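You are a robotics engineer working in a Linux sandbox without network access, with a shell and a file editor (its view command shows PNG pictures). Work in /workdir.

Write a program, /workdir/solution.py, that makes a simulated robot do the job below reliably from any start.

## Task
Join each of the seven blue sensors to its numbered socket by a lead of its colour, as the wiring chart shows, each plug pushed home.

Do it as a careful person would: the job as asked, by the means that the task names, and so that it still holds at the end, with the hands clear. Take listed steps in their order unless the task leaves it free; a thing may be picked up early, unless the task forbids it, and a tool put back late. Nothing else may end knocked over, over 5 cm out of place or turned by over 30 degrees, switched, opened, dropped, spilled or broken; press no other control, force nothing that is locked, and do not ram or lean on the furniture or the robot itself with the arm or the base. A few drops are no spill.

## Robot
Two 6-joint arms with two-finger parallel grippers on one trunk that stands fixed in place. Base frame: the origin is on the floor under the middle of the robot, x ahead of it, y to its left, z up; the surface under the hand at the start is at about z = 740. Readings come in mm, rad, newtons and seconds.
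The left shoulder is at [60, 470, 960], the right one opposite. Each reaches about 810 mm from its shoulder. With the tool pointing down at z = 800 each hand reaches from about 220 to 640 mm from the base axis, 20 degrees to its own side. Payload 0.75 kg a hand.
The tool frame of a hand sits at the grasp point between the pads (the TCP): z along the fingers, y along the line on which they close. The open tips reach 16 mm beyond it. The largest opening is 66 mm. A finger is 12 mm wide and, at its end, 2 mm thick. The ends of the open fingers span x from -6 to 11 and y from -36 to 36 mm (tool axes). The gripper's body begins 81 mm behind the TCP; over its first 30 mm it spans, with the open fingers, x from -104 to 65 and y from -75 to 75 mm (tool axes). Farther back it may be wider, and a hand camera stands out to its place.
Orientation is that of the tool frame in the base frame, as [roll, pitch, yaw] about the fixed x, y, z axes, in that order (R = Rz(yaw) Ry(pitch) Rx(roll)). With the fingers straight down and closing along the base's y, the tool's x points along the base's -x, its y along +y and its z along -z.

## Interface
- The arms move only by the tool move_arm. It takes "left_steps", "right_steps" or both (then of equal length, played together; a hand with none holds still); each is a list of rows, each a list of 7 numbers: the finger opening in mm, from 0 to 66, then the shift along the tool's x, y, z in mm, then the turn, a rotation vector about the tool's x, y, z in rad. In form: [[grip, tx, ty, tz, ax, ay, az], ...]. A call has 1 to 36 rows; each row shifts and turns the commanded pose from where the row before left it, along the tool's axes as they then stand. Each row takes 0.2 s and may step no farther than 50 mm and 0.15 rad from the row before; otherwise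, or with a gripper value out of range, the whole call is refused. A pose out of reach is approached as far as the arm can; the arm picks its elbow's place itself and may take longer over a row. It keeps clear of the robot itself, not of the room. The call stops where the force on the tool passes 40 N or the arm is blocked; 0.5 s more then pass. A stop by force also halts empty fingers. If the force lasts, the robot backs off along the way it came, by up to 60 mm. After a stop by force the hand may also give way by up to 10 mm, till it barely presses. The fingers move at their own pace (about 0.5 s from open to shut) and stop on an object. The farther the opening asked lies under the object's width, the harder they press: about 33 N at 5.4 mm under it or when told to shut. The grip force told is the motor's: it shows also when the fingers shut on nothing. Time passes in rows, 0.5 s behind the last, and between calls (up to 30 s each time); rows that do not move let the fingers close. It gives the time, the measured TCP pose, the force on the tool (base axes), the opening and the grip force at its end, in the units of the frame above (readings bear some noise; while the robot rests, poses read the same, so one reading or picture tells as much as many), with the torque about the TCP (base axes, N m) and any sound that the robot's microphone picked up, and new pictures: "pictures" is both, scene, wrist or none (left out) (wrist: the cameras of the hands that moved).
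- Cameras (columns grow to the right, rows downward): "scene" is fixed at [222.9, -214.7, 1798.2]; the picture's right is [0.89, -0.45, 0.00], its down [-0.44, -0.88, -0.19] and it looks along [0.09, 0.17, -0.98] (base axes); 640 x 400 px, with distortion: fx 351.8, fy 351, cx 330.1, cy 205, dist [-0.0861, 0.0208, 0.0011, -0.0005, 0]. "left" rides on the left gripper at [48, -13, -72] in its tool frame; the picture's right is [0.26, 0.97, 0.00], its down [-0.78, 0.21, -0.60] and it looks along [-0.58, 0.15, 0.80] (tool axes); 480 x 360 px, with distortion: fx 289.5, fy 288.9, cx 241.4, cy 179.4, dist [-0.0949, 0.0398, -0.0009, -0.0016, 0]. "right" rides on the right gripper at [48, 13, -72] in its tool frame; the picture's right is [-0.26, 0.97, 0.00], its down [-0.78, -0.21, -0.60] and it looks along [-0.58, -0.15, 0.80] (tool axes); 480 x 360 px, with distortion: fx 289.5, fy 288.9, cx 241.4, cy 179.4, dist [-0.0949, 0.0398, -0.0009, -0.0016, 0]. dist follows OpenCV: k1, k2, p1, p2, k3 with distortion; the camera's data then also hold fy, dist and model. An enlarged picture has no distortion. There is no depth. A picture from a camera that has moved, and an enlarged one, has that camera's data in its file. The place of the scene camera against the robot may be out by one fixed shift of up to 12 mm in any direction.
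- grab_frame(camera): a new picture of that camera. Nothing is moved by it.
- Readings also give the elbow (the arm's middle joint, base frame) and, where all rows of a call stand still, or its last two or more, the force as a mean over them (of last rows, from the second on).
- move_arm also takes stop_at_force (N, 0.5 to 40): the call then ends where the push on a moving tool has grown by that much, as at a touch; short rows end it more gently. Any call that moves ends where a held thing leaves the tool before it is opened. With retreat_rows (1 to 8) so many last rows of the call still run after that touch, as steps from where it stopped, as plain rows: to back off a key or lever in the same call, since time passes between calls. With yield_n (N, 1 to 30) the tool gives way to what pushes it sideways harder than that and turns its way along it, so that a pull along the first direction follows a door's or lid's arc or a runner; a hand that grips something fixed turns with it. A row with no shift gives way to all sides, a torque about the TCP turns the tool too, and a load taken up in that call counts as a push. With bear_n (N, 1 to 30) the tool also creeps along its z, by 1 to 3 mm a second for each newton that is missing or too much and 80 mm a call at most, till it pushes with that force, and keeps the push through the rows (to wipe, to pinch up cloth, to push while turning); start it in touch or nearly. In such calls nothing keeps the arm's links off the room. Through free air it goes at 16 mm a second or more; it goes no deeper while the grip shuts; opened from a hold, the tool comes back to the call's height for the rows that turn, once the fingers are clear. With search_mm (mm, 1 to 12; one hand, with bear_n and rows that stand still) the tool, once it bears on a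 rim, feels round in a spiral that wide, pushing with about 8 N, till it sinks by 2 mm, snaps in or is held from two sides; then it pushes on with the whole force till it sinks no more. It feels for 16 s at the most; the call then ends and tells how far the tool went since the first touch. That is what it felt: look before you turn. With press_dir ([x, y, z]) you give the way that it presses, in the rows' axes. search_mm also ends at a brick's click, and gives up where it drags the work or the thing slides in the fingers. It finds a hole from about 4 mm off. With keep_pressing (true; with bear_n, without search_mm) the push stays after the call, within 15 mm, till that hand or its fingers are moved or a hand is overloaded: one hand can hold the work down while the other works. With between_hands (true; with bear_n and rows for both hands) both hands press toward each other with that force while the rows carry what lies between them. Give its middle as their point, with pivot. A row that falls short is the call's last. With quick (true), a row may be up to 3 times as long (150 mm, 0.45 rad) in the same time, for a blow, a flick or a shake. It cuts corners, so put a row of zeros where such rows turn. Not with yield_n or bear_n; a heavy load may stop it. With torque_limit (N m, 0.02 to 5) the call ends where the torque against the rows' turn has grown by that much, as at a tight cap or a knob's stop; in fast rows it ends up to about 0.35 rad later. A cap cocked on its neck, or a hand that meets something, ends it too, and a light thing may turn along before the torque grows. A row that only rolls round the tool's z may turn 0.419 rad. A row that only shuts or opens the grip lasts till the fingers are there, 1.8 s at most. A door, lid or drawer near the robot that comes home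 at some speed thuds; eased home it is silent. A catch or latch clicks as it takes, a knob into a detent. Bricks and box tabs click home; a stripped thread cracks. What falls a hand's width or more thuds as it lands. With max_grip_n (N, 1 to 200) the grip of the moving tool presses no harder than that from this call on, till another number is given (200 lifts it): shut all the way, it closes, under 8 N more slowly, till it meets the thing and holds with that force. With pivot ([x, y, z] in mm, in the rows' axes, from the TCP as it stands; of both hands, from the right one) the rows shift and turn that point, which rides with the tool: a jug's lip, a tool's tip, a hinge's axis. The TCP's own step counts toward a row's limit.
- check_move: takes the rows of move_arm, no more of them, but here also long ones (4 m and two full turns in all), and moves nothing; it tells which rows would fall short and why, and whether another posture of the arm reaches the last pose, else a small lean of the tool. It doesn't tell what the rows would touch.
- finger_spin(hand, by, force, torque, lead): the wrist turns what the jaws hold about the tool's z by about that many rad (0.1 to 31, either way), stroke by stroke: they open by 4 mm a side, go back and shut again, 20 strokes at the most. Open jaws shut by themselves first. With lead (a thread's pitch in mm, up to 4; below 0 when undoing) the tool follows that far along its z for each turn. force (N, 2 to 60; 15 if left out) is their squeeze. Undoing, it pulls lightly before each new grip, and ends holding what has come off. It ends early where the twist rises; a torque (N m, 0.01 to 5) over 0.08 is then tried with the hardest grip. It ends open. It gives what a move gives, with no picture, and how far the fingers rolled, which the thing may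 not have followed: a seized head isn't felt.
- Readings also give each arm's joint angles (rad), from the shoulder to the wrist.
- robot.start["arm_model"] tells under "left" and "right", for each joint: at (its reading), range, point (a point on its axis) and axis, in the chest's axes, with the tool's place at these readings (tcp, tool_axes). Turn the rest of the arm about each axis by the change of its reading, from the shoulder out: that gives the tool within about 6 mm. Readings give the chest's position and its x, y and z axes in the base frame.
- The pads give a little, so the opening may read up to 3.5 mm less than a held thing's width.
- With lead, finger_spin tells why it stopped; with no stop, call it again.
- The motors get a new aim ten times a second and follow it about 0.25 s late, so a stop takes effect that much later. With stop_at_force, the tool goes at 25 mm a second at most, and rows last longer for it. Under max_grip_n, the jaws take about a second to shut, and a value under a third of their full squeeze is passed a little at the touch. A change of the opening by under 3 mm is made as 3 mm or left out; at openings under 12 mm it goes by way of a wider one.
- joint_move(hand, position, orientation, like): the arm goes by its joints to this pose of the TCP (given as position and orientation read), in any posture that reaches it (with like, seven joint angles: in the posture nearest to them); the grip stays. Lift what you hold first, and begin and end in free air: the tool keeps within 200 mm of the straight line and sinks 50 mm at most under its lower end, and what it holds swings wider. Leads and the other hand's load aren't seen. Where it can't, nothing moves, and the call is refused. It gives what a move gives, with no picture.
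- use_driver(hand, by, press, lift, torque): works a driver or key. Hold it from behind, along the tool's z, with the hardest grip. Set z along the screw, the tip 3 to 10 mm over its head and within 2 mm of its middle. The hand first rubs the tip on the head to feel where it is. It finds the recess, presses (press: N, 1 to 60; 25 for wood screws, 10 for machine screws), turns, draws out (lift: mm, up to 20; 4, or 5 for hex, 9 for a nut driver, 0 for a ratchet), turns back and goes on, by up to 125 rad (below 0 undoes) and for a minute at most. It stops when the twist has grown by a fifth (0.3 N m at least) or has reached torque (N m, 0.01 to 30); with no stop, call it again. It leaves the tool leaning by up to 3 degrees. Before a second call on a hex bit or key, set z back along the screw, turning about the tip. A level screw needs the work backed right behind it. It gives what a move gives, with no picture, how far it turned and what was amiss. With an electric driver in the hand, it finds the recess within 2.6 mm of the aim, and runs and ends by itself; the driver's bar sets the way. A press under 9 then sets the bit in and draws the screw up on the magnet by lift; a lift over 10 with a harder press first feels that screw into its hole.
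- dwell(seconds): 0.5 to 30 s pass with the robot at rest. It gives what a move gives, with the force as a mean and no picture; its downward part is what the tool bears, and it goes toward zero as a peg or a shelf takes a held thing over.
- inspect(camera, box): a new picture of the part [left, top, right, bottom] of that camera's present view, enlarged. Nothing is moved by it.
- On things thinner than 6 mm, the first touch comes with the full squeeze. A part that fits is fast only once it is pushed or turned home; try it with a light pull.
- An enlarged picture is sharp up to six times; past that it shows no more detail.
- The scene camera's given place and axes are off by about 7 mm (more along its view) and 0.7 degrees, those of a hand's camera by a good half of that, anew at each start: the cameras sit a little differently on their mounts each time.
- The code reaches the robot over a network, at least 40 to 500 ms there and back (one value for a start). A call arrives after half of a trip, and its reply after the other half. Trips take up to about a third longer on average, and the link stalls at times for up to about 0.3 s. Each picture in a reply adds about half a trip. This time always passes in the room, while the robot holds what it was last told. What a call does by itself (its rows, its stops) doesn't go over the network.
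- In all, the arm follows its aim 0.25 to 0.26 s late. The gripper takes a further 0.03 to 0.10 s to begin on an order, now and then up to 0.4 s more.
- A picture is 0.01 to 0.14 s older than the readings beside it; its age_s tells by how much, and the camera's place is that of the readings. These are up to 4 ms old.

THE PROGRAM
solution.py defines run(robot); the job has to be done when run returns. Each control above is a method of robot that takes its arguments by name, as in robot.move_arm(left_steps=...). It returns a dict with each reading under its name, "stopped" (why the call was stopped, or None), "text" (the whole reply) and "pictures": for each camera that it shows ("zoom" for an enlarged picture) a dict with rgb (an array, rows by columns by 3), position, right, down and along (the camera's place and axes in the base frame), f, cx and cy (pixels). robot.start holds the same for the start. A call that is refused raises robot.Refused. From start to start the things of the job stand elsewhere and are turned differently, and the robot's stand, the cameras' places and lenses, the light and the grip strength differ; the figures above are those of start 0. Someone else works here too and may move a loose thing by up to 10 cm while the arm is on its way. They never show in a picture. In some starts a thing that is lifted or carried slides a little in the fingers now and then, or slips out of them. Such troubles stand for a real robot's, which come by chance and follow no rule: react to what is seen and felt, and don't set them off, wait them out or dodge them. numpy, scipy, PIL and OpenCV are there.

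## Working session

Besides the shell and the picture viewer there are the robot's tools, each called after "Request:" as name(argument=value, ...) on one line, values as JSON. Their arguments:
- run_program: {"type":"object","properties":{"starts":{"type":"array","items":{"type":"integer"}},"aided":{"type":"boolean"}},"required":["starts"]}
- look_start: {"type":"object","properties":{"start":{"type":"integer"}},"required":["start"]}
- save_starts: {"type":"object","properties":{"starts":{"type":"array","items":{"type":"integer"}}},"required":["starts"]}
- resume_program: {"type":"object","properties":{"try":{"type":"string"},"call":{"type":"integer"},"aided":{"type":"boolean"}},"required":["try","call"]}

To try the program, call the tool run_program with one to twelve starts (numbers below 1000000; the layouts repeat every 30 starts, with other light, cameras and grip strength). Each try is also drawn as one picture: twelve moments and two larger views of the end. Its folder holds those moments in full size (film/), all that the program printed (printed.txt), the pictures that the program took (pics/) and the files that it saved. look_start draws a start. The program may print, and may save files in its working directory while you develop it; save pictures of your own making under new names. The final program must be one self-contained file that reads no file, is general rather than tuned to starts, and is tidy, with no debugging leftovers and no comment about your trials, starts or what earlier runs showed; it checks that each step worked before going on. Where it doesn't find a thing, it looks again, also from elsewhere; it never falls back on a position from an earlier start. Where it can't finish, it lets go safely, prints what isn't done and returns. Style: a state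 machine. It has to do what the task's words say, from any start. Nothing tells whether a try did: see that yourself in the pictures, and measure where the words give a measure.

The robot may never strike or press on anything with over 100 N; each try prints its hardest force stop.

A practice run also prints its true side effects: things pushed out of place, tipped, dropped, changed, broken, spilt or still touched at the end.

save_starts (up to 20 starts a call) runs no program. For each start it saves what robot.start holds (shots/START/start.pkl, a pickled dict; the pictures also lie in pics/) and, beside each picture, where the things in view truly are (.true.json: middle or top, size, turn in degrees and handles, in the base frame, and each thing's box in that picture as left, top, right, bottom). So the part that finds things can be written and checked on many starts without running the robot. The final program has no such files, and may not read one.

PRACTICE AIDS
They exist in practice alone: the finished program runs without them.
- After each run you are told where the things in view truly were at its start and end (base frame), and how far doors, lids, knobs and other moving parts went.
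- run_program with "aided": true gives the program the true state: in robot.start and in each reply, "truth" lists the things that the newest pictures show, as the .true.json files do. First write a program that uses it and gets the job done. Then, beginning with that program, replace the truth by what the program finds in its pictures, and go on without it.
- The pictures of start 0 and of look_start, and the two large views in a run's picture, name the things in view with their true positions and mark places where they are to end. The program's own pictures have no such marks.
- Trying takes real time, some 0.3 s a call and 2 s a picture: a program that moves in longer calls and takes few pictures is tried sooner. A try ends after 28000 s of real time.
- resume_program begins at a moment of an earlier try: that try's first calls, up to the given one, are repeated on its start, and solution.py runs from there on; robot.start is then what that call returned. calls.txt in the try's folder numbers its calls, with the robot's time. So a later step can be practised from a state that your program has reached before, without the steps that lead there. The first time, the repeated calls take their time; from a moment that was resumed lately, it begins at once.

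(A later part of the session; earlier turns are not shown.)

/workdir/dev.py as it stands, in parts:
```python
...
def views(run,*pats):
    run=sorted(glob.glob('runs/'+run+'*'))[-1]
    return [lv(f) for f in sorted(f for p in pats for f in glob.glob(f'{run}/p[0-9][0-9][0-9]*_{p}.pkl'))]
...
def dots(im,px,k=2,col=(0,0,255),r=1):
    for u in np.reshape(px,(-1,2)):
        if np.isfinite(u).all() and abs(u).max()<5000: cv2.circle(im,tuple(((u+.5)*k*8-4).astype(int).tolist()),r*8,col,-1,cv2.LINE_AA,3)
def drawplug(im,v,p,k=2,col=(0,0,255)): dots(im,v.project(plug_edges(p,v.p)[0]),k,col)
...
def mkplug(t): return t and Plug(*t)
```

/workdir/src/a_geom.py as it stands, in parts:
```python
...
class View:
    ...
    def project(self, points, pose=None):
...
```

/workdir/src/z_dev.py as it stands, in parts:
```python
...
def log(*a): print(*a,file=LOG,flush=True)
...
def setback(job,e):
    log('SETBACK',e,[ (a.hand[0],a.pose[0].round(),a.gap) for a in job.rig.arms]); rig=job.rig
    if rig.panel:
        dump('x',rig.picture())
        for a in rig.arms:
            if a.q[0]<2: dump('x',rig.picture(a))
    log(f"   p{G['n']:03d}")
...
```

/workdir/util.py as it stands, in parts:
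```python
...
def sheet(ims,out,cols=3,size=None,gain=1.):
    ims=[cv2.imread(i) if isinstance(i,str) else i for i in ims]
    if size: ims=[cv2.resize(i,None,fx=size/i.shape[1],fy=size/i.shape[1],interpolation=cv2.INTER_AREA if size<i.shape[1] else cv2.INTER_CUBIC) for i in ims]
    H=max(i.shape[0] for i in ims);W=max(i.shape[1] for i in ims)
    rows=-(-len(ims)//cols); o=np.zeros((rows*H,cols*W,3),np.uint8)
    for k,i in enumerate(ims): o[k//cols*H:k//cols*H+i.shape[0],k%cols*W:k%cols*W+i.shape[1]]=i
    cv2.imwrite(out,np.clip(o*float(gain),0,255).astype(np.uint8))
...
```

Request:
run_program(starts=[60,61,62,63,64,65,66,67,68,69,70,71])

```text
start 60: the program ran to its end; ended at 1409 s after 825 calls; force stops 1, the hardest at 40 N; side effects: none; picture: runs/038_start60/film.png
truly, at the start (base frame, mm): yellow sensor lead middle [324.0, 121.0, 743.0]; yellow plug middle [277.0, 15.0, 747.0], turned -15.0 degrees; yellow plug middle [316.0, 6.0, 747.0], turned 167.0 degrees; yellow sensor lead middle [401.0, -426.0, 743.0]; yellow plug middle [343.0, -329.0, 747.0], turned -152.0 degrees; yellow plug middle [378.0, -310.0, 747.0], turned 28.0 degrees; orange sensor lead middle [298.0, 254.0, 743.0]; orange plug middle [273.0, 141.0, 747.0], turned -4.0 degrees; orange plug middle [313.0, 139.0, 747.0], turned 178.0 degrees; black sensor lead middle [471.0, -478.0, 743.0]; black plug middle [412.0, -378.0, 747.0], turned -160.0 degrees; black plug middle [450.0, -364.0, 747.0], turned 21.0 degrees; orange sensor lead middle [400.0, 264.0, 743.0]; orange plug middle [450.0, 159.0, 747.0], turned 35.0 degrees; orange plug middle [483.0, 183.0, 747.0], turned -143.0 degrees; black sensor lead middle [570.0, 229.0, 743.0]
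truly, at the end (base frame, mm): yellow sensor lead middle [324.0, 121.0, 743.0]; yellow plug middle [277.0, 15.0, 747.0], turned -15.0 degrees; yellow plug middle [316.0, 6.0, 747.0], turned 167.0 degrees; yellow sensor lead middle [473.0, -19.0, 911.0]; yellow plug middle [421.0, -56.0, 797.0], turned -80.0 degrees; yellow plug middle [535.0, 33.0, 811.0], turned -127.0 degrees; orange sensor lead middle [460.0, -199.0, 878.0]; orange plug middle [479.0, -214.0, 761.0], turned 116.0 degrees; orange plug middle [535.0, -145.0, 815.0], turned 133.0 degrees; black sensor lead middle [495.0, -16.0, 895.0]; black plug middle [535.0, -100.0, 811.0], turned 89.0 degrees; black plug middle [420.0, -12.0, 797.0], turned 78.0 degrees; orange sensor lead middle [519.0, -145.0, 856.0]; orange plug middle [421.0, -144.0, 797.0], turned 78.0 degrees; orange plug middle [535.0, -57.0, 812.0], turned 140.0 degrees; black sensor lead middle [570.0, 229.0, 743.0]
plug_socket: the plug doesn't go home
plug_socket: the plug doesn't go home
unplug: the plug doesn't come out
unplug: the arm was stopped (stopped in row 6 (right hand): the force on the tool passed its limit at 40 N (the readings are from after the stop); the commanded pose is now the measured one)
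EXC error("OpenCV(4.12.0) /io/opencv/modules/imgproc/src/imgwarp.cpp:1703: error: (-215:Assertion failed) !_map1.empty() in function 'remap'\n")
done [2, 1, 0, 3] t1407#825 1624

start 61: the program ran to its end; ended at 1457 s after 799 calls; force stops 2, the hardest at 40 N; side effects: none; picture: runs/038_start61/film.png
truly, at the start (base frame, mm): yellow sensor lead middle [326.0, 270.0, 743.0]; yellow plug middle [331.0, 154.0, 747.0], turned 11.0 degrees; yellow plug middle [370.0, 163.0, 747.0], turned -167.0 degrees; yellow sensor lead middle [425.0, -481.0, 743.0]; yellow plug middle [383.0, -373.0, 747.0], turned -170.0 degrees; yellow plug middle [422.0, -365.0, 747.0], turned 12.0 degrees; orange sensor lead middle [449.0, 247.0, 743.0]; orange plug middle [422.0, 130.0, 747.0], turned -152.0 degrees; orange plug middle [461.0, 136.0, 747.0], turned 174.0 degrees; black sensor lead middle [513.0, -461.0, 743.0]; black plug middle [465.0, -355.0, 747.0], turned -166.0 degrees; black plug middle [504.0, -345.0, 747.0], turned 15.0 degrees; orange sensor lead middle [564.0, 286.0, 745.0]; orange plug middle [538.0, 171.0, 747.0], turned 163.0 degrees; orange plug middle [561.0, 181.0, 749.0], turned 143.0 degrees; black sensor lead middle [640.0, 269.0, 743.0]
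truly, at the end (base frame, mm): yellow sensor lead middle [524.0, 3.0, 912.0]; yellow plug middle [585.0, -12.0, 811.0], turned -57.0 degrees; yellow plug middle [469.0, 32.0, 797.0], turned -105.0 degrees; yellow sensor lead middle [541.0, -167.0, 895.0]; yellow plug middle [585.0, -232.0, 811.0], turned 88.0 degrees; yellow plug middle [469.0, -188.0, 797.0], turned 59.0 degrees; orange sensor lead middle [567.0, -150.0, 841.0]; orange plug middle [470.0, -145.0, 797.0], turned 78.0 degrees; orange plug middle [585.0, -57.0, 812.0], turned 133.0 degrees; black sensor lead middle [508.0, -65.0, 904.0]; black plug middle [469.0, -12.0, 797.0], turned -108.0 degrees; black plug middle [585.0, -100.0, 811.0], turned 87.0 degrees; orange sensor lead middle [527.0, -197.0, 822.0]; orange plug middle [585.0, -144.0, 811.0], turned 133.0 degrees; orange plug middle [469.0, -232.0, 797.0], turned 134.0 degrees; black sensor lead middle [538.0, -123.0, 905.0]
hang_lead: the left arm can't reach there
hang_lead: the left arm can't reach there
plug_socket: the arm was stopped (stopped in row 4 (right hand): the force on the tool passed its limit at 40 N (the readings are from after the stop); the commanded pose is now the measured one)
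recover: the arm was stopped (stopped in row 4 (right hand): the force on the tool passed its limit at 40 N (the readings are from after the stop); the commanded pose is now the measured one)
done [1, 2, 0, 3, 4, 5, 6] t1457#799 1609

start 62: the program ran to its end; ended at 1256 s after 710 calls; force stops 0; side effects: none; picture: runs/038_start62/film.png
truly, at the start (base frame, mm): yellow sensor lead middle [333.0, 215.0, 743.0]; yellow plug middle [283.0, 111.0, 747.0], turned -17.0 degrees; yellow plug middle [321.0, 100.0, 747.0], turned 166.0 degrees; yellow sensor lead middle [314.0, -480.0, 743.0]; yellow plug middle [338.0, -366.0, 747.0], turned 157.0 degrees; yellow plug middle [375.0, -381.0, 747.0], turned -21.0 degrees; orange sensor lead middle [396.0, 284.0, 743.0]; orange plug middle [380.0, 169.0, 747.0], turned -2.0 degrees; orange plug middle [420.0, 171.0, 747.0], turned -176.0 degrees; black sensor lead middle [441.0, -441.0, 743.0]; black plug middle [430.0, -326.0, 747.0], turned 175.0 degrees; black plug middle [470.0, -329.0, 747.0], turned -3.0 degrees; orange sensor lead middle [435.0, 270.0, 746.0]; orange plug middle [473.0, 160.0, 747.0], turned -153.0 degrees; orange plug middle [505.0, 180.0, 747.0], turned -154.0 degrees; black sensor lead middle [526.0, 296.0, 743.0]
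truly, at the end (base frame, mm): yellow sensor lead middle [477.0, 20.0, 912.0]; yellow plug middle [419.0, 32.0, 797.0], turned 81.0 degrees; yellow plug middle [535.0, -12.0, 811.0], turned 132.0 degrees; yellow sensor lead middle [456.0, -231.0, 899.0]; yellow plug middle [419.0, -188.0, 797.0], turned -121.0 degrees; yellow plug middle [535.0, -232.0, 811.0], turned 79.0 degrees; orange sensor lead middle [515.0, -152.0, 845.0]; orange plug middle [421.0, -145.0, 797.0], turned 100.0 degrees; orange plug middle [535.0, -57.0, 812.0], turned 116.0 degrees; black sensor lead middle [461.0, -63.0, 906.0]; black plug middle [420.0, -12.0, 797.0], turned -101.0 degrees; black plug middle [535.0, -100.0, 811.0], turned 85.0 degrees; orange sensor lead middle [512.0, -232.0, 846.0]; orange plug middle [535.0, -144.0, 811.0], turned -48.0 degrees; orange plug middle [419.0, -232.0, 797.0], turned -101.0 degrees; black sensor lead middle [476.0, -145.0, 910.0]
done [1, 0, 2, 3, 4, 5, 6] t1256#710 1522

start 63: the program ran to its end; ended at 1279 s after 735 calls; force stops 0; side effects: none; picture: runs/038_start63/film.png
truly, at the start (base frame, mm): yellow sensor lead middle [251.0, 197.0, 742.0]; yellow plug middle [286.0, 87.0, 747.0], turned 28.0 degrees; yellow plug middle [321.0, 106.0, 747.0], turned 28.0 degrees; yellow sensor lead middle [244.0, -327.0, 741.0]; yellow plug middle [289.0, -220.0, 747.0], turned -34.0 degrees; yellow plug middle [322.0, -242.0, 747.0], turned -34.0 degrees; orange sensor lead middle [370.0, 271.0, 743.0]; orange plug middle [376.0, 155.0, 747.0], turned 12.0 degrees; orange plug middle [415.0, 164.0, 747.0], turned -166.0 degrees; black sensor lead middle [447.0, -485.0, 743.0]; black plug middle [423.0,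 -371.0, 747.0], turned -179.0 degrees; black plug middle [463.0, -370.0, 747.0], turned 3.0 degrees; orange sensor lead middle [481.0, 235.0, 743.0]; orange plug middle [463.0, 122.0, 747.0], turned -1.0 degrees; orange plug middle [500.0, 121.0, 747.0], turned -176.0 degrees; black sensor lead middle [564.0, 298.0, 743.0]
truly, at the end (base frame, mm): yellow sensor lead middle [473.0, -221.0, 912.0]; yellow plug middle [535.0, -232.0, 811.0], turned -39.0 degrees; yellow plug middle [419.0, -188.0, 797.0], turned -125.0 degrees; yellow sensor lead middle [486.0, -25.0, 909.0]; yellow plug middle [535.0, 32.0, 811.0], turned 32.0 degrees; yellow plug middle [420.0, -57.0, 797.0], turned 105.0 degrees; orange sensor lead middle [515.0, -156.0, 864.0]; orange plug middle [535.0, -57.0, 812.0], turned -27.0 degrees; orange plug middle [420.0, -145.0, 797.0], turned -111.0 degrees; black sensor lead middle [498.0, -109.0, 897.0]; black plug middle [535.0, -188.0, 811.0], turned 90.0 degrees; black plug middle [420.0, -100.0, 797.0], turned 74.0 degrees; orange sensor lead middle [513.0, -241.0, 870.0]; orange plug middle [421.0, -233.0, 797.0], turned 86.0 degrees; orange plug middle [535.0, -145.0, 812.0], turned 128.0 degrees; black sensor lead middle [477.0, -59.0, 907.0]
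done [2, 1, 3, 4, 5, 6, 0] t1279#735 1456

start 64: the program ran to its end; ended at 1431 s after 787 calls; force stops 1, the hardest at 40 N; side effects: none; picture: runs/038_start64/film.png
truly, at the start (base frame, mm): yellow sensor lead middle [332.0, 199.0, 745.0]; yellow plug middle [311.0, 88.0, 747.0], turned -3.0 degrees; yellow plug middle [351.0, 86.0, 747.0], turned 177.0 degrees; yellow sensor lead middle [243.0, -283.0, 741.0]; yellow plug middle [282.0, -173.0, 747.0], turned -30.0 degrees; yellow plug middle [316.0, -194.0, 747.0], turned -31.0 degrees; orange sensor lead middle [300.0, 277.0, 743.0]; orange plug middle [313.0, 162.0, 747.0], turned 12.0 degrees; orange plug middle [352.0, 173.0, 747.0], turned 15.0 degrees; black sensor lead middle [387.0, -450.0, 743.0]; black plug middle [361.0, -337.0, 747.0], turned -178.0 degrees; black plug middle [401.0, -335.0, 747.0], turned 4.0 degrees; orange sensor lead middle [460.0, 327.0, 743.0]; orange plug middle [449.0, 212.0, 747.0], turned 4.0 degrees; orange plug middle [489.0, 215.0, 747.0], turned -175.0 degrees; black sensor lead middle [561.0, 323.0, 743.0]
truly, at the end (base frame, mm): yellow sensor lead middle [466.0, 28.0, 909.0]; yellow plug middle [420.0, -7.0, 797.0], turned 110.0 degrees; yellow plug middle [535.0, 82.0, 811.0], turned -89.0 degrees; yellow sensor lead middle [466.0, -159.0, 911.0]; yellow plug middle [420.0, -138.0, 797.0], turned -117.0 degrees; yellow plug middle [535.0, -182.0, 811.0], turned 112.0 degrees; orange sensor lead middle [512.0, -193.0, 871.0]; orange plug middle [535.0, -95.0, 812.0], turned -35.0 degrees; orange plug middle [420.0, -183.0, 797.0], turned -109.0 degrees; black sensor lead middle [514.0, 45.0, 865.0]; black plug middle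 [535.0, -50.0, 811.0], turned 81.0 degrees; black plug middle [420.0, 38.0, 797.0], turned 79.0 degrees; orange sensor lead middle [511.0, -87.0, 849.0]; orange plug middle [420.0, -94.0, 797.0], turned 80.0 degrees; orange plug middle [535.0, -7.0, 811.0], turned 134.0 degrees; black sensor lead middle [492.0, -54.0, 838.0]
pick_up: the plug isn't where it lay
pick_up: the plug isn't where it lay
pick_up: the plug isn't where it lay
pick_up: the plug isn't where it lay
done [1, 2, 3, 0, 4, 5, 6] t1430#787 1833

start 65: the program ran to its end; ended at 1438 s after 720 calls; force stops 0; side effects: none; picture: runs/038_start65/film.png
truly, at the start (base frame, mm): yellow sensor lead middle [268.0, 257.0, 743.0]; yellow plug middle [252.0, 142.0, 747.0], turned -9.0 degrees; yellow plug middle [292.0, 143.0, 747.0], turned -165.0 degrees; yellow sensor lead middle [319.0, -331.0, 745.0]; yellow plug middle [257.0, -232.0, 747.0], turned -161.0 degrees; yellow plug middle [295.0, -219.0, 747.0], turned 19.0 degrees; orange sensor lead middle [288.0, 154.0, 747.0]; orange plug middle [233.0, 62.0, 747.0], turned 18.0 degrees; orange plug middle [271.0, 75.0, 747.0], turned -161.0 degrees; black sensor lead middle [345.0, -428.0, 743.0]; black plug middle [322.0, -314.0, 747.0], turned -179.0 degrees; black plug middle [362.0, -312.0, 747.0], turned 4.0 degrees; orange sensor lead middle [441.0, 249.0, 743.0]; orange plug middle [407.0, 138.0, 747.0], turned -8.0 degrees; orange plug middle [447.0, 133.0, 747.0], turned 174.0 degrees; black sensor lead middle [538.0, 224.0, 743.0]
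truly, at the end (base frame, mm): yellow sensor lead middle [422.0, -222.0, 912.0]; yellow plug middle [485.0, -232.0, 811.0], turned -41.0 degrees; yellow plug middle [369.0, -188.0, 797.0], turned -132.0 degrees; yellow sensor lead middle [437.0, 54.0, 895.0]; yellow plug middle [485.0, -12.0, 811.0], turned 85.0 degrees; yellow plug middle [370.0, 32.0, 797.0], turned 95.0 degrees; orange sensor lead middle [441.0, -160.0, 891.0]; orange plug middle [369.0, -232.0, 797.0], turned 85.0 degrees; orange plug middle [485.0, -144.0, 811.0], turned 142.0 degrees; black sensor lead middle [445.0, -20.0, 898.0]; black plug middle [485.0, -100.0, 811.0], turned 88.0 degrees; black plug middle [370.0, -12.0, 797.0], turned 86.0 degrees; orange sensor lead middle [461.0, -157.0, 863.0]; orange plug middle [370.0, -145.0, 798.0], turned 82.0 degrees; orange plug middle [485.0, -57.0, 812.0], turned 126.0 degrees; black sensor lead middle [432.0, -139.0, 909.0]
done [0, 1, 2, 3, 4, 5, 6] t1438#720 1754

start 66: the program ran to its end; ended at 2027 s after 1294 calls; force stops 6, the hardest at 42 N; side effects: none; picture: runs/038_start66/film.png
truly, at the start (base frame, mm): yellow sensor lead middle [314.0, 244.0, 743.0]; yellow plug middle [301.0, 123.0, 747.0], turned -1.0 degrees; yellow plug middle [354.0, 138.0, 747.0], turned -171.0 degrees; yellow sensor lead middle [360.0, -339.0, 743.0]; yellow plug middle [294.0, -246.0, 747.0], turned -150.0 degrees; yellow plug middle [328.0, -226.0, 747.0], turned 31.0 degrees; orange sensor lead middle [393.0, 237.0, 743.0]; orange plug middle [375.0, 124.0, 747.0], turned 4.0 degrees; orange plug middle [416.0, 121.0, 747.0], turned -179.0 degrees; black sensor lead middle [458.0, -470.0, 743.0]; black plug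 middle [405.0, -367.0, 747.0], turned -163.0 degrees; black plug middle [443.0, -355.0, 747.0], turned 18.0 degrees; orange sensor lead middle [456.0, 260.0, 743.0]; orange plug middle [453.0, 144.0, 747.0], turned 7.0 degrees; orange plug middle [492.0, 149.0, 747.0], turned -171.0 degrees; black sensor lead middle [579.0, 261.0, 743.0]
truly, at the end (base frame, mm): yellow sensor lead middle [314.0, 243.0, 743.0]; yellow plug middle [301.0, 123.0, 747.0], turned -1.0 degrees; yellow plug middle [354.0, 138.0, 747.0], turned -171.0 degrees; yellow sensor lead middle [476.0, -23.0, 911.0]; yellow plug middle [420.0, -56.0, 797.0], turned -80.0 degrees; yellow plug middle [535.0, 32.0, 811.0], turned -127.0 degrees; orange sensor lead middle [525.0, -107.0, 840.0]; orange plug middle [421.0, -143.0, 798.0], turned 79.0 degrees; orange plug middle [535.0, -56.0, 811.0], turned 133.0 degrees; black sensor lead middle [458.0, -470.0, 743.0]; black plug middle [404.0, -367.0, 747.0], turned -164.0 degrees; black plug middle [443.0, -355.0, 747.0], turned 18.0 degrees; orange sensor lead middle [456.0, 260.0, 743.0]; orange plug middle [453.0, 144.0, 747.0], turned 7.0 degrees; orange plug middle [492.0, 149.0, 747.0], turned -172.0 degrees; black sensor lead middle [340.0, 33.0, 774.0]
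pick_up: the right hand doesn't hold the lead
pick_up: the right hand doesn't hold the lead
pick_up: the arm was stopped (stopped in row 1 (right hand): the force on the tool passed its limit at 40 N (the readings are from after the stop); the commanded pose is now the measured one)
pick_up: the arm was stopped (stopped in row 1 (right hand): the force on the tool passed its limit at 42 N (the readings are from after the stop); the commanded pose is now the measured one)
plug_sensor: the plug doesn't go home
plug_sensor: the plug doesn't go home
plug_socket: the arm was stopped (stopped in row 2 (right hand): the force on the tool passed its limit at 42 N (the readings are from after the stop); the commanded pose is now the measured one)
plug_socket: the plug doesn't go home
unplug: the plug doesn't come out
unplug: the arm was stopped (stopped in row 6 (right hand): the force on the tool passed its limit at 40 N (the readings are from after the stop); the commanded pose is now the measured one)
take_hanging: the right arm can't reach there
take_hanging: the right arm can't reach there
Not done: the leads of the sensors [4, 5, 6, 7] from the left
done [1, 0, 2] t2027#1294 2389

start 67: the program ran to its end; ended at 2069 s after 1079 calls; force stops 0; side effects: io yellow lead0 b on the floor; io yellow lead0 is still touched; picture: runs/038_start67/film.png
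truly, at the start (base frame, mm): yellow sensor lead middle [312.0, 288.0, 745.0]; yellow plug middle [273.0, 178.0, 747.0], turned 167.0 degrees; yellow plug middle [312.0, 174.0, 748.0], turned 161.0 degrees; yellow sensor lead middle [413.0, -432.0, 744.0]; yellow plug middle [340.0, -342.0, 747.0], turned -150.0 degrees; yellow plug middle [371.0, -324.0, 747.0], turned -151.0 degrees; orange sensor lead middle [304.0, 201.0, 743.0]; orange plug middle [308.0, 85.0, 747.0], turned 10.0 degrees; orange plug middle [348.0, 94.0, 747.0], turned -167.0 degrees; black sensor lead middle [453.0, -438.0, 744.0]; black plug middle [437.0, -322.0, 748.0], turned -164.0 degrees; black plug middle [477.0, -324.0, 747.0], turned 178.0 degrees; orange sensor lead middle [526.0, 272.0, 744.0]; orange plug middle [451.0, 184.0, 747.0], turned 150.0 degrees; orange plug middle [485.0, 164.0, 747.0], turned 150.0 degrees; black sensor lead middle [553.0, 266.0, 747.0]
truly, at the end (base frame, mm): yellow sensor lead middle [129.0, 93.0, 156.0]; yellow plug middle [194.0, 30.0, 66.0], turned -171.0 degrees; yellow plug middle [159.0, 134.0, 52.0], turned -173.0 degrees; yellow sensor lead middle [487.0, 33.0, 910.0]; yellow plug middle [535.0, -12.0, 811.0], turned -173.0 degrees; yellow plug middle [420.0, 32.0, 797.0], turned 43.0 degrees; orange sensor lead middle [512.0, -226.0, 842.0]; orange plug middle [420.0, -233.0, 797.0], turned 78.0 degrees; orange plug middle [535.0, -144.0, 811.0], turned 129.0 degrees; black sensor lead middle [463.0, -57.0, 908.0]; black plug middle [420.0, -12.0, 797.0], turned -105.0 degrees; black plug middle [535.0, -100.0, 811.0], turned 96.0 degrees; orange sensor lead middle [453.0, -73.0, 830.0]; orange plug middle [535.0, -56.0, 811.0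], turned 104.0 degrees; orange plug middle [420.0, -144.0, 797.0], turned 133.0 degrees; black sensor lead middle [482.0, -124.0, 908.0]
pick_up: the arm was stopped (stopped in row 4 (right hand): the held thing left the tool; the commanded pose is now the measured one)
pick_up: the arm was stopped (stopped in row 4 (right hand): the held thing left the tool; the commanded pose is now the measured one)
choose_lead: no lead of the next colour is within reach
choose_lead: no lead of the next colour is within reach
choose_lead: no lead of the next colour is within reach
choose_lead: no lead of the next colour is within reach
choose_lead: no lead of the next colour is within reach
choose_lead: no lead of the next colour is within reach
choose_lead: no lead of the next colour is within reach
choose_lead: no lead of the next colour is within reach
choose_lead: no lead of the next colour is within reach
choose_lead: no lead of the next colour is within reach
choose_lead: no lead of the next colour is within reach
choose_lead: no lead of the next colour is within reach
Not done: the leads of the sensors [7] from the left
done [0, 1, 2, 3, 4, 5] t2068#1079 2657

start 68: the program ran to its end; ended at 1484 s after 762 calls; force stops 1, the hardest at 40 N; side effects: none; picture: runs/038_start68/film.png
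truly, at the start (base frame, mm): yellow sensor lead middle [319.0, 356.0, 743.0]; yellow plug middle [304.0, 241.0, 747.0], turned 1.0 degrees; yellow plug middle [344.0, 242.0, 747.0], turned -177.0 degrees; yellow sensor lead middle [360.0, -368.0, 743.0]; yellow plug middle [305.0, -265.0, 747.0], turned -163.0 degrees; yellow plug middle [343.0, -253.0, 747.0], turned 19.0 degrees; orange sensor lead middle [389.0, 342.0, 743.0]; orange plug middle [382.0, 226.0, 747.0], turned 5.0 degrees; orange plug middle [422.0, 231.0, 747.0], turned -173.0 degrees; black sensor lead middle [378.0, -231.0, 743.0]; black plug middle [290.0, -155.0, 747.0], turned -141.0 degrees; black plug middle [321.0, -130.0, 747.0], turned 40.0 degrees; orange sensor lead middle [475.0, 351.0, 743.0]; orange plug middle [455.0, 237.0, 747.0], turned -1.0 degrees; orange plug middle [495.0, 237.0, 747.0], turned -179.0 degrees; black sensor lead middle [562.0, 363.0, 743.0]
truly, at the end (base frame, mm): yellow sensor lead middle [473.0, 73.0, 901.0]; yellow plug middle [535.0, 88.0, 811.0], turned -70.0 degrees; yellow plug middle [419.0, 131.0, 797.0], turned -89.0 degrees; yellow sensor lead middle [494.0, -51.0, 863.0]; yellow plug middle [535.0, -132.0, 811.0], turned 81.0 degrees; yellow plug middle [420.0, -88.0, 797.0], turned 75.0 degrees; orange sensor lead middle [511.0, -145.0, 869.0]; orange plug middle [535.0, -45.0, 812.0], turned -35.0 degrees; orange plug middle [420.0, -133.0, 797.0], turned -107.0 degrees; black sensor lead middle [512.0, 8.0, 866.0]; black plug middle [535.0, -88.0, 811.0], turned 70.0 degrees; black plug middle [420.0, 0.0, 797.0], turned 81.0 degrees; orange sensor lead middle [463.0, 3.0, 904.0]; orange plug middle [420.0, -45.0, 797.0], turned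 103.0 degrees; orange plug middle [535.0, 44.0, 811.0], turned -80.0 degrees; black sensor lead middle [468.0, 23.0, 906.0]
pick_up: the left hand doesn't hold the lead
done [4, 5, 6, 3, 2, 1, 0] t1483#762 1782

start 69: the program ran to its end; ended at 1406 s after 824 calls; force stops 1, the hardest at 40 N; side effects: none; picture: runs/038_start69/film.png
truly, at the start (base frame, mm): yellow sensor lead middle [352.0, 97.0, 743.0]; yellow plug middle [341.0, -18.0, 747.0], turned 3.0 degrees; yellow plug middle [381.0, -15.0, 747.0], turned -175.0 degrees; yellow sensor lead middle [300.0, -369.0, 742.0]; yellow plug middle [328.0, -256.0, 747.0], turned -25.0 degrees; yellow plug middle [364.0, -273.0, 747.0], turned -25.0 degrees; orange sensor lead middle [441.0, 223.0, 743.0]; orange plug middle [429.0, 108.0, 747.0], turned 3.0 degrees; orange plug middle [469.0, 111.0, 747.0], turned -175.0 degrees; black sensor lead middle [473.0, -478.0, 743.0]; black plug middle [452.0, -364.0, 747.0], turned -180.0 degrees; black plug middle [492.0, -363.0, 747.0], turned 2.0 degrees; orange sensor lead middle [520.0, 178.0, 743.0]; orange plug middle [501.0, 64.0, 747.0], turned 0.0 degrees; orange plug middle [541.0, 65.0, 747.0], turned -178.0 degrees; black sensor lead middle [607.0, 222.0, 743.0]
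truly, at the end (base frame, mm): yellow sensor lead middle [563.0, -114.0, 858.0]; yellow plug middle [470.0, -107.0, 797.0], turned 77.0 degrees; yellow plug middle [585.0, -19.0, 811.0], turned 125.0 degrees; yellow sensor lead middle [508.0, -274.0, 905.0]; yellow plug middle [469.0, -238.0, 797.0], turned -133.0 degrees; yellow plug middle [585.0, -282.0, 811.0], turned 99.0 degrees; orange sensor lead middle [565.0, -204.0, 847.0]; orange plug middle [470.0, -195.0, 797.0], turned 77.0 degrees; orange plug middle [585.0, -107.0, 812.0], turned 138.0 degrees; black sensor lead middle [510.0, -112.0, 906.0]; black plug middle [470.0, -62.0, 797.0], turned -105.0 degrees; black plug middle [585.0, -150.0, 811.0], turned 90.0 degrees; orange sensor lead middle [565.0, -278.0, 854.0]; orange plug middle [470.0, -283.0, 797.0], turned 76.0 degrees; orange plug middle [585.0, -195.0, 811.0], turned 131.0 degrees; black sensor lead middle [522.0, -204.0, 909.0]
pick_up: the right hand doesn't hold the lead
hang_lead: the left arm can't reach there
hang_lead: the left arm can't reach there
done [0, 1, 2, 3, 4, 5, 6] t1405#824 1579

start 70: the program ran to its end; ended at 1414 s after 803 calls; force stops 0; side effects: none; picture: runs/038_start70/film.png
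truly, at the start (base frame, mm): yellow sensor lead middle [276.0, 285.0, 743.0]; yellow plug middle [252.0, 171.0, 747.0], turned -3.0 degrees; yellow plug middle [293.0, 170.0, 747.0], turned 179.0 degrees; yellow sensor lead middle [319.0, -397.0, 743.0]; yellow plug middle [257.0, -297.0, 747.0], turned -160.0 degrees; yellow plug middle [294.0, -283.0, 747.0], turned 23.0 degrees; orange sensor lead middle [344.0, 238.0, 743.0]; orange plug middle [332.0, 122.0, 747.0], turned 3.0 degrees; orange plug middle [372.0, 125.0, 747.0], turned -175.0 degrees; black sensor lead middle [340.0, -477.0, 745.0]; black plug middle [375.0, -368.0, 747.0], turned 154.0 degrees; black plug middle [415.0, -385.0, 747.0], turned 150.0 degrees; orange sensor lead middle [429.0, 243.0, 743.0]; orange plug middle [407.0, 129.0, 747.0], turned -2.0 degrees; orange plug middle [447.0, 129.0, 747.0], turned 180.0 degrees; black sensor lead middle [588.0, 234.0, 743.0]
truly, at the end (base frame, mm): yellow sensor lead middle [428.0, 14.0, 912.0]; yellow plug middle [485.0, -12.0, 811.0], turned -24.0 degrees; yellow plug middle [369.0, 31.0, 797.0], turned -117.0 degrees; yellow sensor lead middle [319.0, -397.0, 743.0]; yellow plug middle [257.0, -297.0, 747.0], turned -160.0 degrees; yellow plug middle [294.0, -283.0, 747.0], turned 23.0 degrees; orange sensor lead middle [553.0, -68.0, 764.0]; orange plug middle [538.0, -189.0, 750.0], turned -25.0 degrees; orange plug middle [450.0, -130.0, 803.0], turned -42.0 degrees; black sensor lead middle [340.0, -477.0, 745.0]; black plug middle [375.0, -368.0, 747.0], turned 154.0 degrees; black plug middle [415.0, -385.0, 747.0], turned 150.0 degrees; orange sensor lead middle [429.0, 243.0, 743.0]; orange plug middle [407.0, 129.0,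 747.0], turned -1.0 degrees; orange plug middle [447.0, 129.0, 747.0], turned 180.0 degrees; black sensor lead middle [588.0, 234.0, 743.0]
plug_socket: the plug doesn't go home
plug_socket: the plug doesn't go home
unplug: the plug doesn't come out
unplug: the right hand doesn't hold the lead
unplug: the right hand doesn't hold the lead
unplug: the right hand doesn't hold the lead
unplug: the right hand doesn't hold the lead
unplug: the right hand doesn't hold the lead
unplug: the right hand doesn't hold the lead
unplug: the right hand doesn't hold the lead
unplug: the right hand doesn't hold the lead
unplug: the right hand doesn't hold the lead
Not done: the leads of the sensors [3, 4, 5, 6, 7] from the left
done [0, 1] t1414#803 1402

start 71: the program ran to its end; ended at 1186 s after 617 calls; force stops 0; side effects: none; picture: runs/038_start71/film.png
truly, at the start (base frame, mm): yellow sensor lead middle [216.0, 297.0, 743.0]; yellow plug middle [194.0, 188.0, 747.0], turned 2.0 degrees; yellow plug middle [245.0, 179.0, 747.0], turned 8.0 degrees; yellow sensor lead middle [345.0, -431.0, 745.0]; yellow plug middle [282.0, -328.0, 747.0], turned -157.0 degrees; yellow plug middle [357.0, -313.0, 748.0], turned -149.0 degrees; orange sensor lead middle [263.0, 303.0, 746.0]; orange plug middle [315.0, 200.0, 747.0], turned -145.0 degrees; orange plug middle [346.0, 222.0, 747.0], turned -144.0 degrees; black sensor lead middle [344.0, -418.0, 746.0]; black plug middle [389.0, -309.0, 747.0], turned -29.0 degrees; black plug middle [424.0, -335.0, 747.0], turned -35.0 degrees; orange sensor lead middle [436.0, 300.0, 743.0]; orange plug middle [407.0, 188.0, 747.0], turned -6.0 degrees; orange plug middle [447.0, 185.0, 747.0], turned 176.0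 degrees; black sensor lead middle [567.0, 333.0, 743.0]
truly, at the end (base frame, mm): yellow sensor lead middle [464.0, -6.0, 871.0]; yellow plug middle [370.0, -7.0, 797.0], turned 123.0 degrees; yellow plug middle [485.0, 82.0, 811.0], turned -95.0 degrees; yellow sensor lead middle [407.0, -194.0, 749.0]; yellow plug middle [373.0, -303.0, 748.0], turned -45.0 degrees; yellow plug middle [356.0, -292.0, 748.0], turned 6.0 degrees; orange sensor lead middle [458.0, -197.0, 867.0]; orange plug middle [485.0, -95.0, 813.0], turned -54.0 degrees; orange plug middle [371.0, -183.0, 797.0], turned -133.0 degrees; black sensor lead middle [443.0, -61.0, 900.0]; black plug middle [369.0, -50.0, 797.0], turned -102.0 degrees; black plug middle [485.0, -138.0, 811.0], turned 101.0 degrees; orange sensor lead middle [464.0, -107.0, 862.0]; orange plug middle [370.0, -95.0, 797.0], turned 46.0 degrees; orange plug middle [485.0, -7.0, 813.0], turned 164.0 degrees; black sensor lead middle [437.0, 14.0, 907.0]
EXC error("OpenCV(4.12.0) /io/opencv/modules/imgproc/src/imgwarp.cpp:1703: error: (-215:Assertion failed) !_map1.empty() in function 'remap'\n")
done [2, 3, 1, 4, 0, 5] t1183#617 1463
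```

```bash
cd /workdir && sed -i 's/\[:110\]/[:48]/; s/\[:90\]/[:40]/' sm && ./sm 038 | sed 's/ t[0-9]*#/#/g; s/{[^}]*move_arm stopped[^}]*}//g' | grep -v 'no lead of the next\|!unplug.*right hand' | awk '/^ s[0-6]/ && !/swap|[3-9]p|[12][0-9]p|\{/ && /\].*\]/ {printf " %s", $1; next} {printf "\n%s", $0}'
```

```text
## 038_start60 s2 s1 s0 s3
 s4 r c0.3 l66 [1p#479] 
   !plug_socket#515 the plug doesn't go home [('l', array([-159.0, 2 
   !plug_socket#662 the plug doesn't go home [('l', array([-159.0, 2 
   !unplug#777 the plug doesn't come out [('l', array([-159.0,   
   !unplug#794 the arm was stopped (stopped in row 6 (right han 
## 038_start61 s1 s2 s0 s3
 s4 r c6.4 l31 
   !hang_lead#455 the left arm can't reach there [('l', array([538 
   !hang_lead#458 the left arm can't reach there [('l', array([538 
 s4 r c0.1 l66 [1p#506]  
   !plug_socket#544 the arm was stopped (stopped in row 4 (right han  
   !recover#583 the arm was stopped (stopped in row 4 (right han [4p#588]  s5 s6
## 038_start62 s1 s0 s2 s3 s4 s5 s6
## 038_start63 s2 s1 s3 s4 s5 s6 s0
## 038_start64 s1 s2 s3 s0 s4
 s5 r c0.5 l66 
   !pick_up#521 the plug isn't where it lay [('l', array([534.0, 
 s5 r c5.0 l31 
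   !pick_up#536 the plug isn't where it lay [('l', array([531.0, 
 s5 r c7.5 l66 
   !pick_up#551 the plug isn't where it lay [('l', array([532.0, 
 s5 r c9.1 l66 
   !pick_up#566 the plug isn't where it lay [('l', array([566.0,  s5 s6
## 038_start65 s0 s1 s2 s3 s4 s5 s6
## 038_start66 s1 s0 s2
 s3 r c0.0 r31  
   !pick_up#344 the right hand doesn't hold the lead [('l', arra 
 s3 r c5.0 r31  
   !pick_up#370 the right hand doesn't hold the lead [('l', arra 
 s3 r c7.6 r66  
   !pick_up#396 the arm was stopped (stopped in row 1 (right han 
 s3 r c9.5 r31  
   !pick_up#419 the arm was stopped (stopped in row 1 (right han 
 s3 r c9.8 l66 
   !plug_sensor#486 the plug doesn't go home [('l', array([395.0, 52 
   !plug_sensor#715 the plug doesn't go home [('l', array([392.0, 51 [42p#914]  
   !plug_socket#963 the arm was stopped (stopped in row 2 (right han 
   !plug_socket#986 the plug doesn't go home [('l', array([-136.0, 2 
   !unplug#1187 the plug doesn't come out [('l', array([-136.0,   
   !unplug#1204 the arm was stopped (stopped in row 6 (right han {t1843#1218 move_arm None ['heard: pop']} 
 s3 r c0.1 l66 
   !take_hanging#1250 the right arm can't reach there [('l', array([26 
   !take_hanging#1267 the right arm can't reach there [('l', array([26 
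## 038_start67 s0
 s1 r c2.1 r31  
   !pick_up#151 the arm was stopped (stopped in row 4 (right han 
 s1 r c2.2 r31  
   !pick_up#178 the arm was stopped (stopped in row 4 (right han  s1 s2
 s3 r c1.0 r31 [1p#457] [6p#492] 
 s4 r c6.0 l66 {t1031#557 move_arm None ['heard: thud, t} [1p#580] [1p#616]  s5
## 038_start68 s4
 s5 r c0.0 r31 [3p#170] [1p#218]  s6 s3 s2
 s1 l c0.0 l31  
   !pick_up#532 the left hand doesn't hold the lead [('l', array  s1 s0
## 038_start69 s0 s1 s2
 s3 r c0.0 r31  
   !pick_up#339 the right hand doesn't hold the lead [('l', arra  s3
 s4 r c0.0 l66 [1p#497] [3p#536] 
 s5 r c5.6 l31 
   !hang_lead#594 the left arm can't reach there [('l', array([593 
   !hang_lead#597 the left arm can't reach there [('l', array([593  s5
 s6 r c1.1 r31 [1p#742] [6p#777] 
## 038_start70 s0 s1
 s2 r c0.0 l66 [4p#273] 
   !plug_socket#313 the plug doesn't go home [('l', array([-162.0, 2 
   !plug_socket#509 the plug doesn't go home [('l', array([-162.0, 2 {t1222#694 move_arm None ['heard: thud']} {t1255#708 move_arm None ['heard: pop']} 
   !unplug#695 the plug doesn't come out [('l', array([-162.0,  
## 038_start71 s2 s3 s1 s4 s0 s5
```

```bash
cd /workdir && sed -i "s/\[ (a.hand\[0\],a.pose\[0\].round(),a.gap) for a in job.rig.arms\]/'|',*[f'{a.hand[0]} {a.pose[0].round()} {a.gap}' for a in job.rig.arms]/" src/z_dev.py; ./lg 038_start70 | grep -v '^ cand' | sed -n '/== plug_socket t[0-9]*#313/,$p' | head -42 | tr '\n' '|' | cut -c1-1700; echo; ./lg 038_start60 | grep -v '^ cand' | sed -n '/== plug_socket t[0-9]*#515/,$p' | head -42 | tr '\n' '|' | cut -c1-1700
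```

```text
== plug_socket t662#313| p059|held 13.0 [30.3 0.62 21.6] [-0.86 -0.03 -0.52] 0.81|sight 128 [-0.41 0.94 0.21 -0.07 0.09 -0.16]|sight 142 [0.00 0.03 0.06 0.02 -0.08 -0.01]| p060|held 13.0 [30.3 0.53 21.4] [-0.86 -0.03 -0.51] 0.69| peck 4 [0.00 0.00 0.00] [0.19 -0.80 -0.77]| push 5 1.4 | peck 4 [0.00 0.00 0.00] [2.2 -1.25 -1.36]| push 5 1.8 | push 10 2.4 | push 14 2.7 | push 18 3.5 | push 22 5.0 | push 25 9.1 | peck 4 [0.00 0.00 0.00] [-1.19 0.25 -3.9]| push 5 3.9 | push 10 4.6 | push 14 4.8 | push 18 5.5 | push 22 6.2 | push 25 8.0 | peck 4 [-0.25 -0.50 0.00] [-2.5 -1.9 -6.8]| push 5 7.5 | push 10 7.8 | push 14 8.1 | push 18 9.6 | push 22 11.6 | push 25 19.8 | peck 4 [-0.25 -0.50 0.00] [-2.2 -1.48 -6.6]| push 5 10.2 | push 10 15.0 | push 14 19.4 | push 18 19.8 | push 22 19.7 | push 25 19.6 | p062|held 13.0 [30.3 0.53 21.4] [-0.86 -0.03 -0.51] 0|sight 123 [-0.59 0.90 0.80 -0.09 0.22 -0.32]|sight 149 [-0.00 -0.12 0.01 0.02 -0.04 0.00]| p063|

== plug_socket t964#515| p098|held 13.1 [27.6 0.77 21.5] [-0.84 -0.03 -0.54] 0.81|sight 75 [-0.03 0.33 0.91 -0.13 0.19 -0.13]|sight 92 [0.23 -0.44 -0.33 0.07 -0.02 0.09]| p099|held 13.1 [27.8 0.62 21.2] [-0.85 -0.03 -0.53] 0.73| peck 6 [0.00 0.00 0.00] [0.75 -0.24 -2.6]| push 5 3.5 | push 10 5.7 | push 14 6.2 | push 18 7.3 | push 22 7.4 | push 25 9.8 | peck 6 [0.25 0.00 0.00] [-1.31 0.01 -4.0]| push 5 5.5 | push 10 6.4 | push 14 8.1 | push 18 8.5 | push 22 9.3 | push 25 9.8 | peck 6 [0.25 0.00 0.00] [0.23 -2.7 -3.4]| push 5 3.3 | push 10 3.7 | push 14 3.6 | push 18 3.8 | push 22 5.3 | push 25 5.6 | peck 6 [0.00 0.25 0.00] [-0.25 1.49 -5.2]| push 5 7.6 | push 10 9.9 | push 14 10.9 | push 18 11.7 | push 22 12.0 | push 25 13.8 | peck 6 [0.25 0.75 0.00] [1.08 1.6 -4.7]| push 5 5.9 | push 10 5.7 | push 14 5.9 | push 18 5.8 | push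 22 7.7 | push 25 9.4 |
```

```bash
cd /workdir && python3 - <<'E'
from dev import *
ims=[]
for run,ns in (('038_start70',(55,59,60,61,63,64)),('038_start60',(94,98,99,100,102,103))):
    for v in views(run,'plug','fail','s','x'):
        if int(v.name[:3]) in ns:
            k=320/v.size[0]; im=cv2.resize(v.rgb[:,:,::-1],None,fx=k,fy=k,interpolation=cv2.INTER_AREA); im=np.clip(im*min(2,200/np.percentile(im,95)),0,255).astype(np.uint8)
            if getattr(v,'best',None): drawplug(im,v,mkplug(v.best),k)
            dots(im,v.project(v.panel.holes),k,(0,255,0),2)
            cv2.putText(im,v.name,(4,16),0,.5,(0,255,0),1); ims.append(im)
sheet(ims,'v/a.png',6)
E
```

```text
(no output)
```

View /workdir/v/a.png

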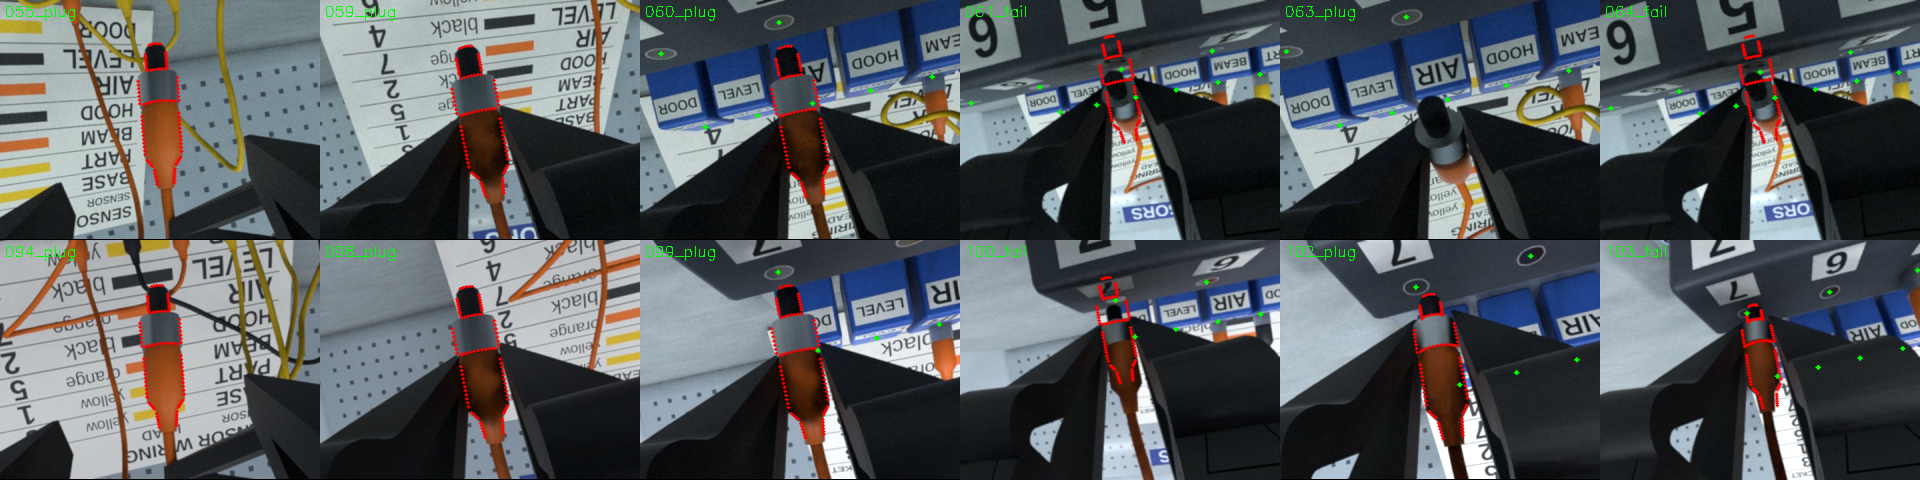

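```bash
cd /workdir && cat > t17.py <<'E'
import re,glob,sys,numpy as np,collections
for d in sorted(glob.glob(f'runs/{sys.argv[1]}*')):
    print(d[-2:],end=': '); P=[]
    for l in open(d+'/log.txt'):
        w=l.replace('[',' ').replace(']',' ').split()
        if not w: continue
        if w[0]=='peck': P=[]
        if w[0]=='push': P.append((int(w[1]),float(w[2])))
        if w[0]=='SEATED': print(f"{w[3][0]}{'S' if int(w[1])>6 else 'k'}{P[-1][0] if P else 0}/{P[-1][1] if P else 0:.0f}",end=' ')
    print()
E
python3 t17.py 038; grep -h "grip_force" runs/038_start60/calls.txt | head -2; head -c 600 runs/038_start60/calls.txt
```

```text
60: oS18/11 ok18/11 yS18/11 yk18/12 yS18/10 yk18/11 bS14/11 bk14/11 oS18/11 
61: yS18/11 yk18/11 oS18/11 ok18/12 yS18/11 yk18/12 bS18/11 bk18/12 oS22/13 ok18/11 bS18/11 bk14/11 yS18/12 yk18/12 
62: yS18/11 yk14/11 yS18/11 yk18/11 oS18/11 ok14/11 bS18/11 bk14/12 oS18/11 ok14/11 bS18/11 bk14/11 yS18/12 yk18/11 
63: oS18/11 ok18/12 yS18/12 yk14/11 bS14/12 bk14/12 oS18/11 ok25/13 bS14/11 bk14/10 yS18/11 yk18/11 yS18/12 yk18/11 
64: yS14/11 yk18/12 oS18/12 ok18/12 bS18/12 bk18/11 yS14/10 yk18/11 oS18/12 ok18/12 bS14/12 bk14/11 yS18/12 yk14/11 
65: yS18/11 yk14/11 yS14/11 yk18/11 oS18/11 ok14/10 bS14/11 bk14/11 oS18/11 ok18/11 bS14/11 bk14/11 yS14/12 yk18/12 
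66: yS14/11 yk14/12 yS18/11 yk14/11 oS18/12 ok18/12 bS22/17 
67: yS18/11 yk18/11 yS14/11 yk14/11 oS18/12 ok18/12 bS14/11 bk18/11 oS18/11 ok18/11 bS18/12 bk18/12 
68: oS18/12 ok14/10 bS18/12 bk14/11 yS14/12 yk14/11 bS18/12 bk14/12 oS14/11 ok25/14 yS18/11 yk22/14 yS14/11 yk18/11 
69: yS18/12 yk18/12 yS18/12 yk18/12 oS18/12 ok18/12 bS14/11 bk18/12 oS25/12 ok25/15 bS18/12 bk18/12 yS18/12 yk18/11 
70: yS18/11 yk18/11 yS18/12 yk22/12 oS18/12 
71: oS14/11 ok14/11 bS14/10 bk14/11 yS18/12 yk18/12 oS18/10 ok14/11 yS14/12 yk22/12 bS14/11 bk14/11 
1 1.4 s joint_move
2 4.3 s joint_move
3 5.9 s joint_move
4 8.8 s joint_move
5 8.9 s grab_frame
6 9.8 s inspect
7 13.8 s joint_move
8 16.7 s move_arm
9 16.8 s grab_frame
10 19.9 s move_arm
11 20.0 s grab_frame
12 23.6 s move_arm
13 23.7 s grab_frame
14 28.1 s move_arm
15 28.2 s grab_frame
16 31.3 s move_arm
17 31.5 s grab_frame
18 35.9 s move_arm
19 38.8 s joint_move
20 41.7 s joint_move
21 44.7 s move_arm
22 44.8 s grab_frame
23 48.0 s move_arm
24 48.1 s grab_frame
25 51.9 s move_arm
26 52.0 s grab_frame
27 56.2 s move_arm
28 56.3 s grab_frame
29 60.5 s move_arm
30 60.7 s grab_frame
31 64.9 s 
```

```bash
cd /workdir && for a in 66:344 68:532 69:339; do ./lg 038_start${a%:*} | grep -B1 -A11 "== pick_up t[0-9]*#${a#*:}" | cut -c1-190 | grep -v '^==' ; done;  ./lg 038_start66 | grep -A7 "== pick_up t[0-9]*#396" | cut -c1-190; ./lg 038_start66 | grep "sight\|panel" | head -11 | cut -c1-60 | tr '\n' '|'
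```

```text
CHOSE 3 0.0 right 31.0 black [398.4 -345.9 747.2] [55.0 0.00 0.00]
 cand 0.85 0.81 [-2.7 1.25 -1.27] [0.30 -0.95 -0.01]
 p062
NOTE t635#355 move_arm stopped in row 1 (hand): the force on the tool passed its limit at 40 N (the readings are from after the stop); the commanded pose is now the measu
shut 25.5 [27.6 -2.6 28.5] [-0.82 0.01 -0.58]
SETBACK the hand doesn't hold the lead [('l', array([-136.0, 248.0, 1087.0]), 28.2), ('r', array([411.0, -381.0, 753.0]), 25.5)]
 p064
survey 5.0 s065 y0.74 y0.74 b0.73 o0.59 b0.58 y0.46 y0.45 y0.38 y0.35
CHOSE 3 5.0 right 31.0 black [398.4 -345.9 747.2] [55.0 0.00 0.00]
CHOSE 1 left 0.0 left 31.0 yellow [348.1 224.8 747.2] [55.0 0.00 0.00]
 cand 0.92 0.92 [2.2 4.5 -1.8] [-0.04 1.00 -0.02]
 p094
NOTE t1055#540 move_arm stopped in row 1 (left hand): the force on the tool passed its limit at 40 N (the readings are from after the stop); the commanded pose is now the
shut left 24.0 [27.0 -0.59 26.0] [-0.82 0.01 -0.58]
SETBACK the left hand doesn't hold the lead [('l', array([348.0, 266.0, 751.0]), 24.0), ('r', array([-146.0, -225.0, 1083.0]), 27.5)]
 p096
survey 0.0 s097 y0.87 y0.84 y0.80 y0.79 b0.51 b0.39 o0.38 y0.35
CHOSE 1 left 0.0 left 31.0 yellow [308.1 224.8 747.2] [55.0 0.00 0.00]
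CHOSE 3 0.0 right 31.0 black [441.9 -338.3 747.2] [55.0 0.00 0.00]
 cand 0.85 0.82 [0.61 0.91 -2.8] [0.01 -1.00 -0.02]
 p065
NOTE t597#349 move_arm stopped in row 1 (hand): the force on the tool passed its limit at 40 N (the readings are from after the stop); the commanded pose is now the measu
shut 19.2 [27.3 -0.10 27.2] [-0.82 0.00 -0.58]
SETBACK the hand doesn't hold the lead [('l', array([-150.0, 242.0, 1087.0]), 27.8), ('r', array([445.0, -375.0, 751.0]), 19.2)]
 p067
survey 0.0 s068 y0.93 y0.90 o0.80 b0.70 b0.66 b0.65 o0.61 y0.34 y0.33
CHOSE 3 0.0 right 31.0 black [481.9 -338.3 747.2] [55.0 0.00 0.00]
== pick_up t696#396
 cand 0.45 0.21 [3.1 -14.2 10.5] [0.28 -0.96 0.06]
 cand 0.36 0.22 [5.0 -13.1 -3.9] [0.24 -0.97 -0.01]
 cand 0.29 0.05 [-18.9 4.5 -0.45] [0.28 -0.96 0.02]
 p070
NOTE t729#405 move_arm stopped in row 1 (hand): the force on the tool passed its limit at 40 N (the readings are from after the stop); the commanded pose is now the measu
SETBACK the arm was stopped (stopped in row 1 (hand): the force on the tool passed its limit at 40 N (the readings are from after the stop); the commanded pose is now the
 p072
== find_panel t0#0|panel [478.9 -99.1 0.00] 0.0025991261324739496 498|sight left 387 [3.0 6.0 3.7 -0.75 2.3 2.2]|sight left 289 [0.11 0.06 0.40 0.15 0.02 -0.25]|sight left 277 [1.43 0.88 -1.6 0.27 -0.17 -0.36]|sight left 312 [-1.04 -0.70 -0.36 0.02 0.01 -0.27]|sight left 253 [-0.35 -1.20 1.05 0.01 0.20 0.09]|sight 421 [-8.9 -7.4 3.0 4.2 1.9 0.77]|sight 286 [-3.9 -2.5 -0.20 0.32 -0.03 -0.42]|sight 282 [-1.06 -4.8 -0.20 0.45 0.03 0.13]|sight 303 [0.61 -1.27 0.57 0.20 0.22 0.01]|
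```

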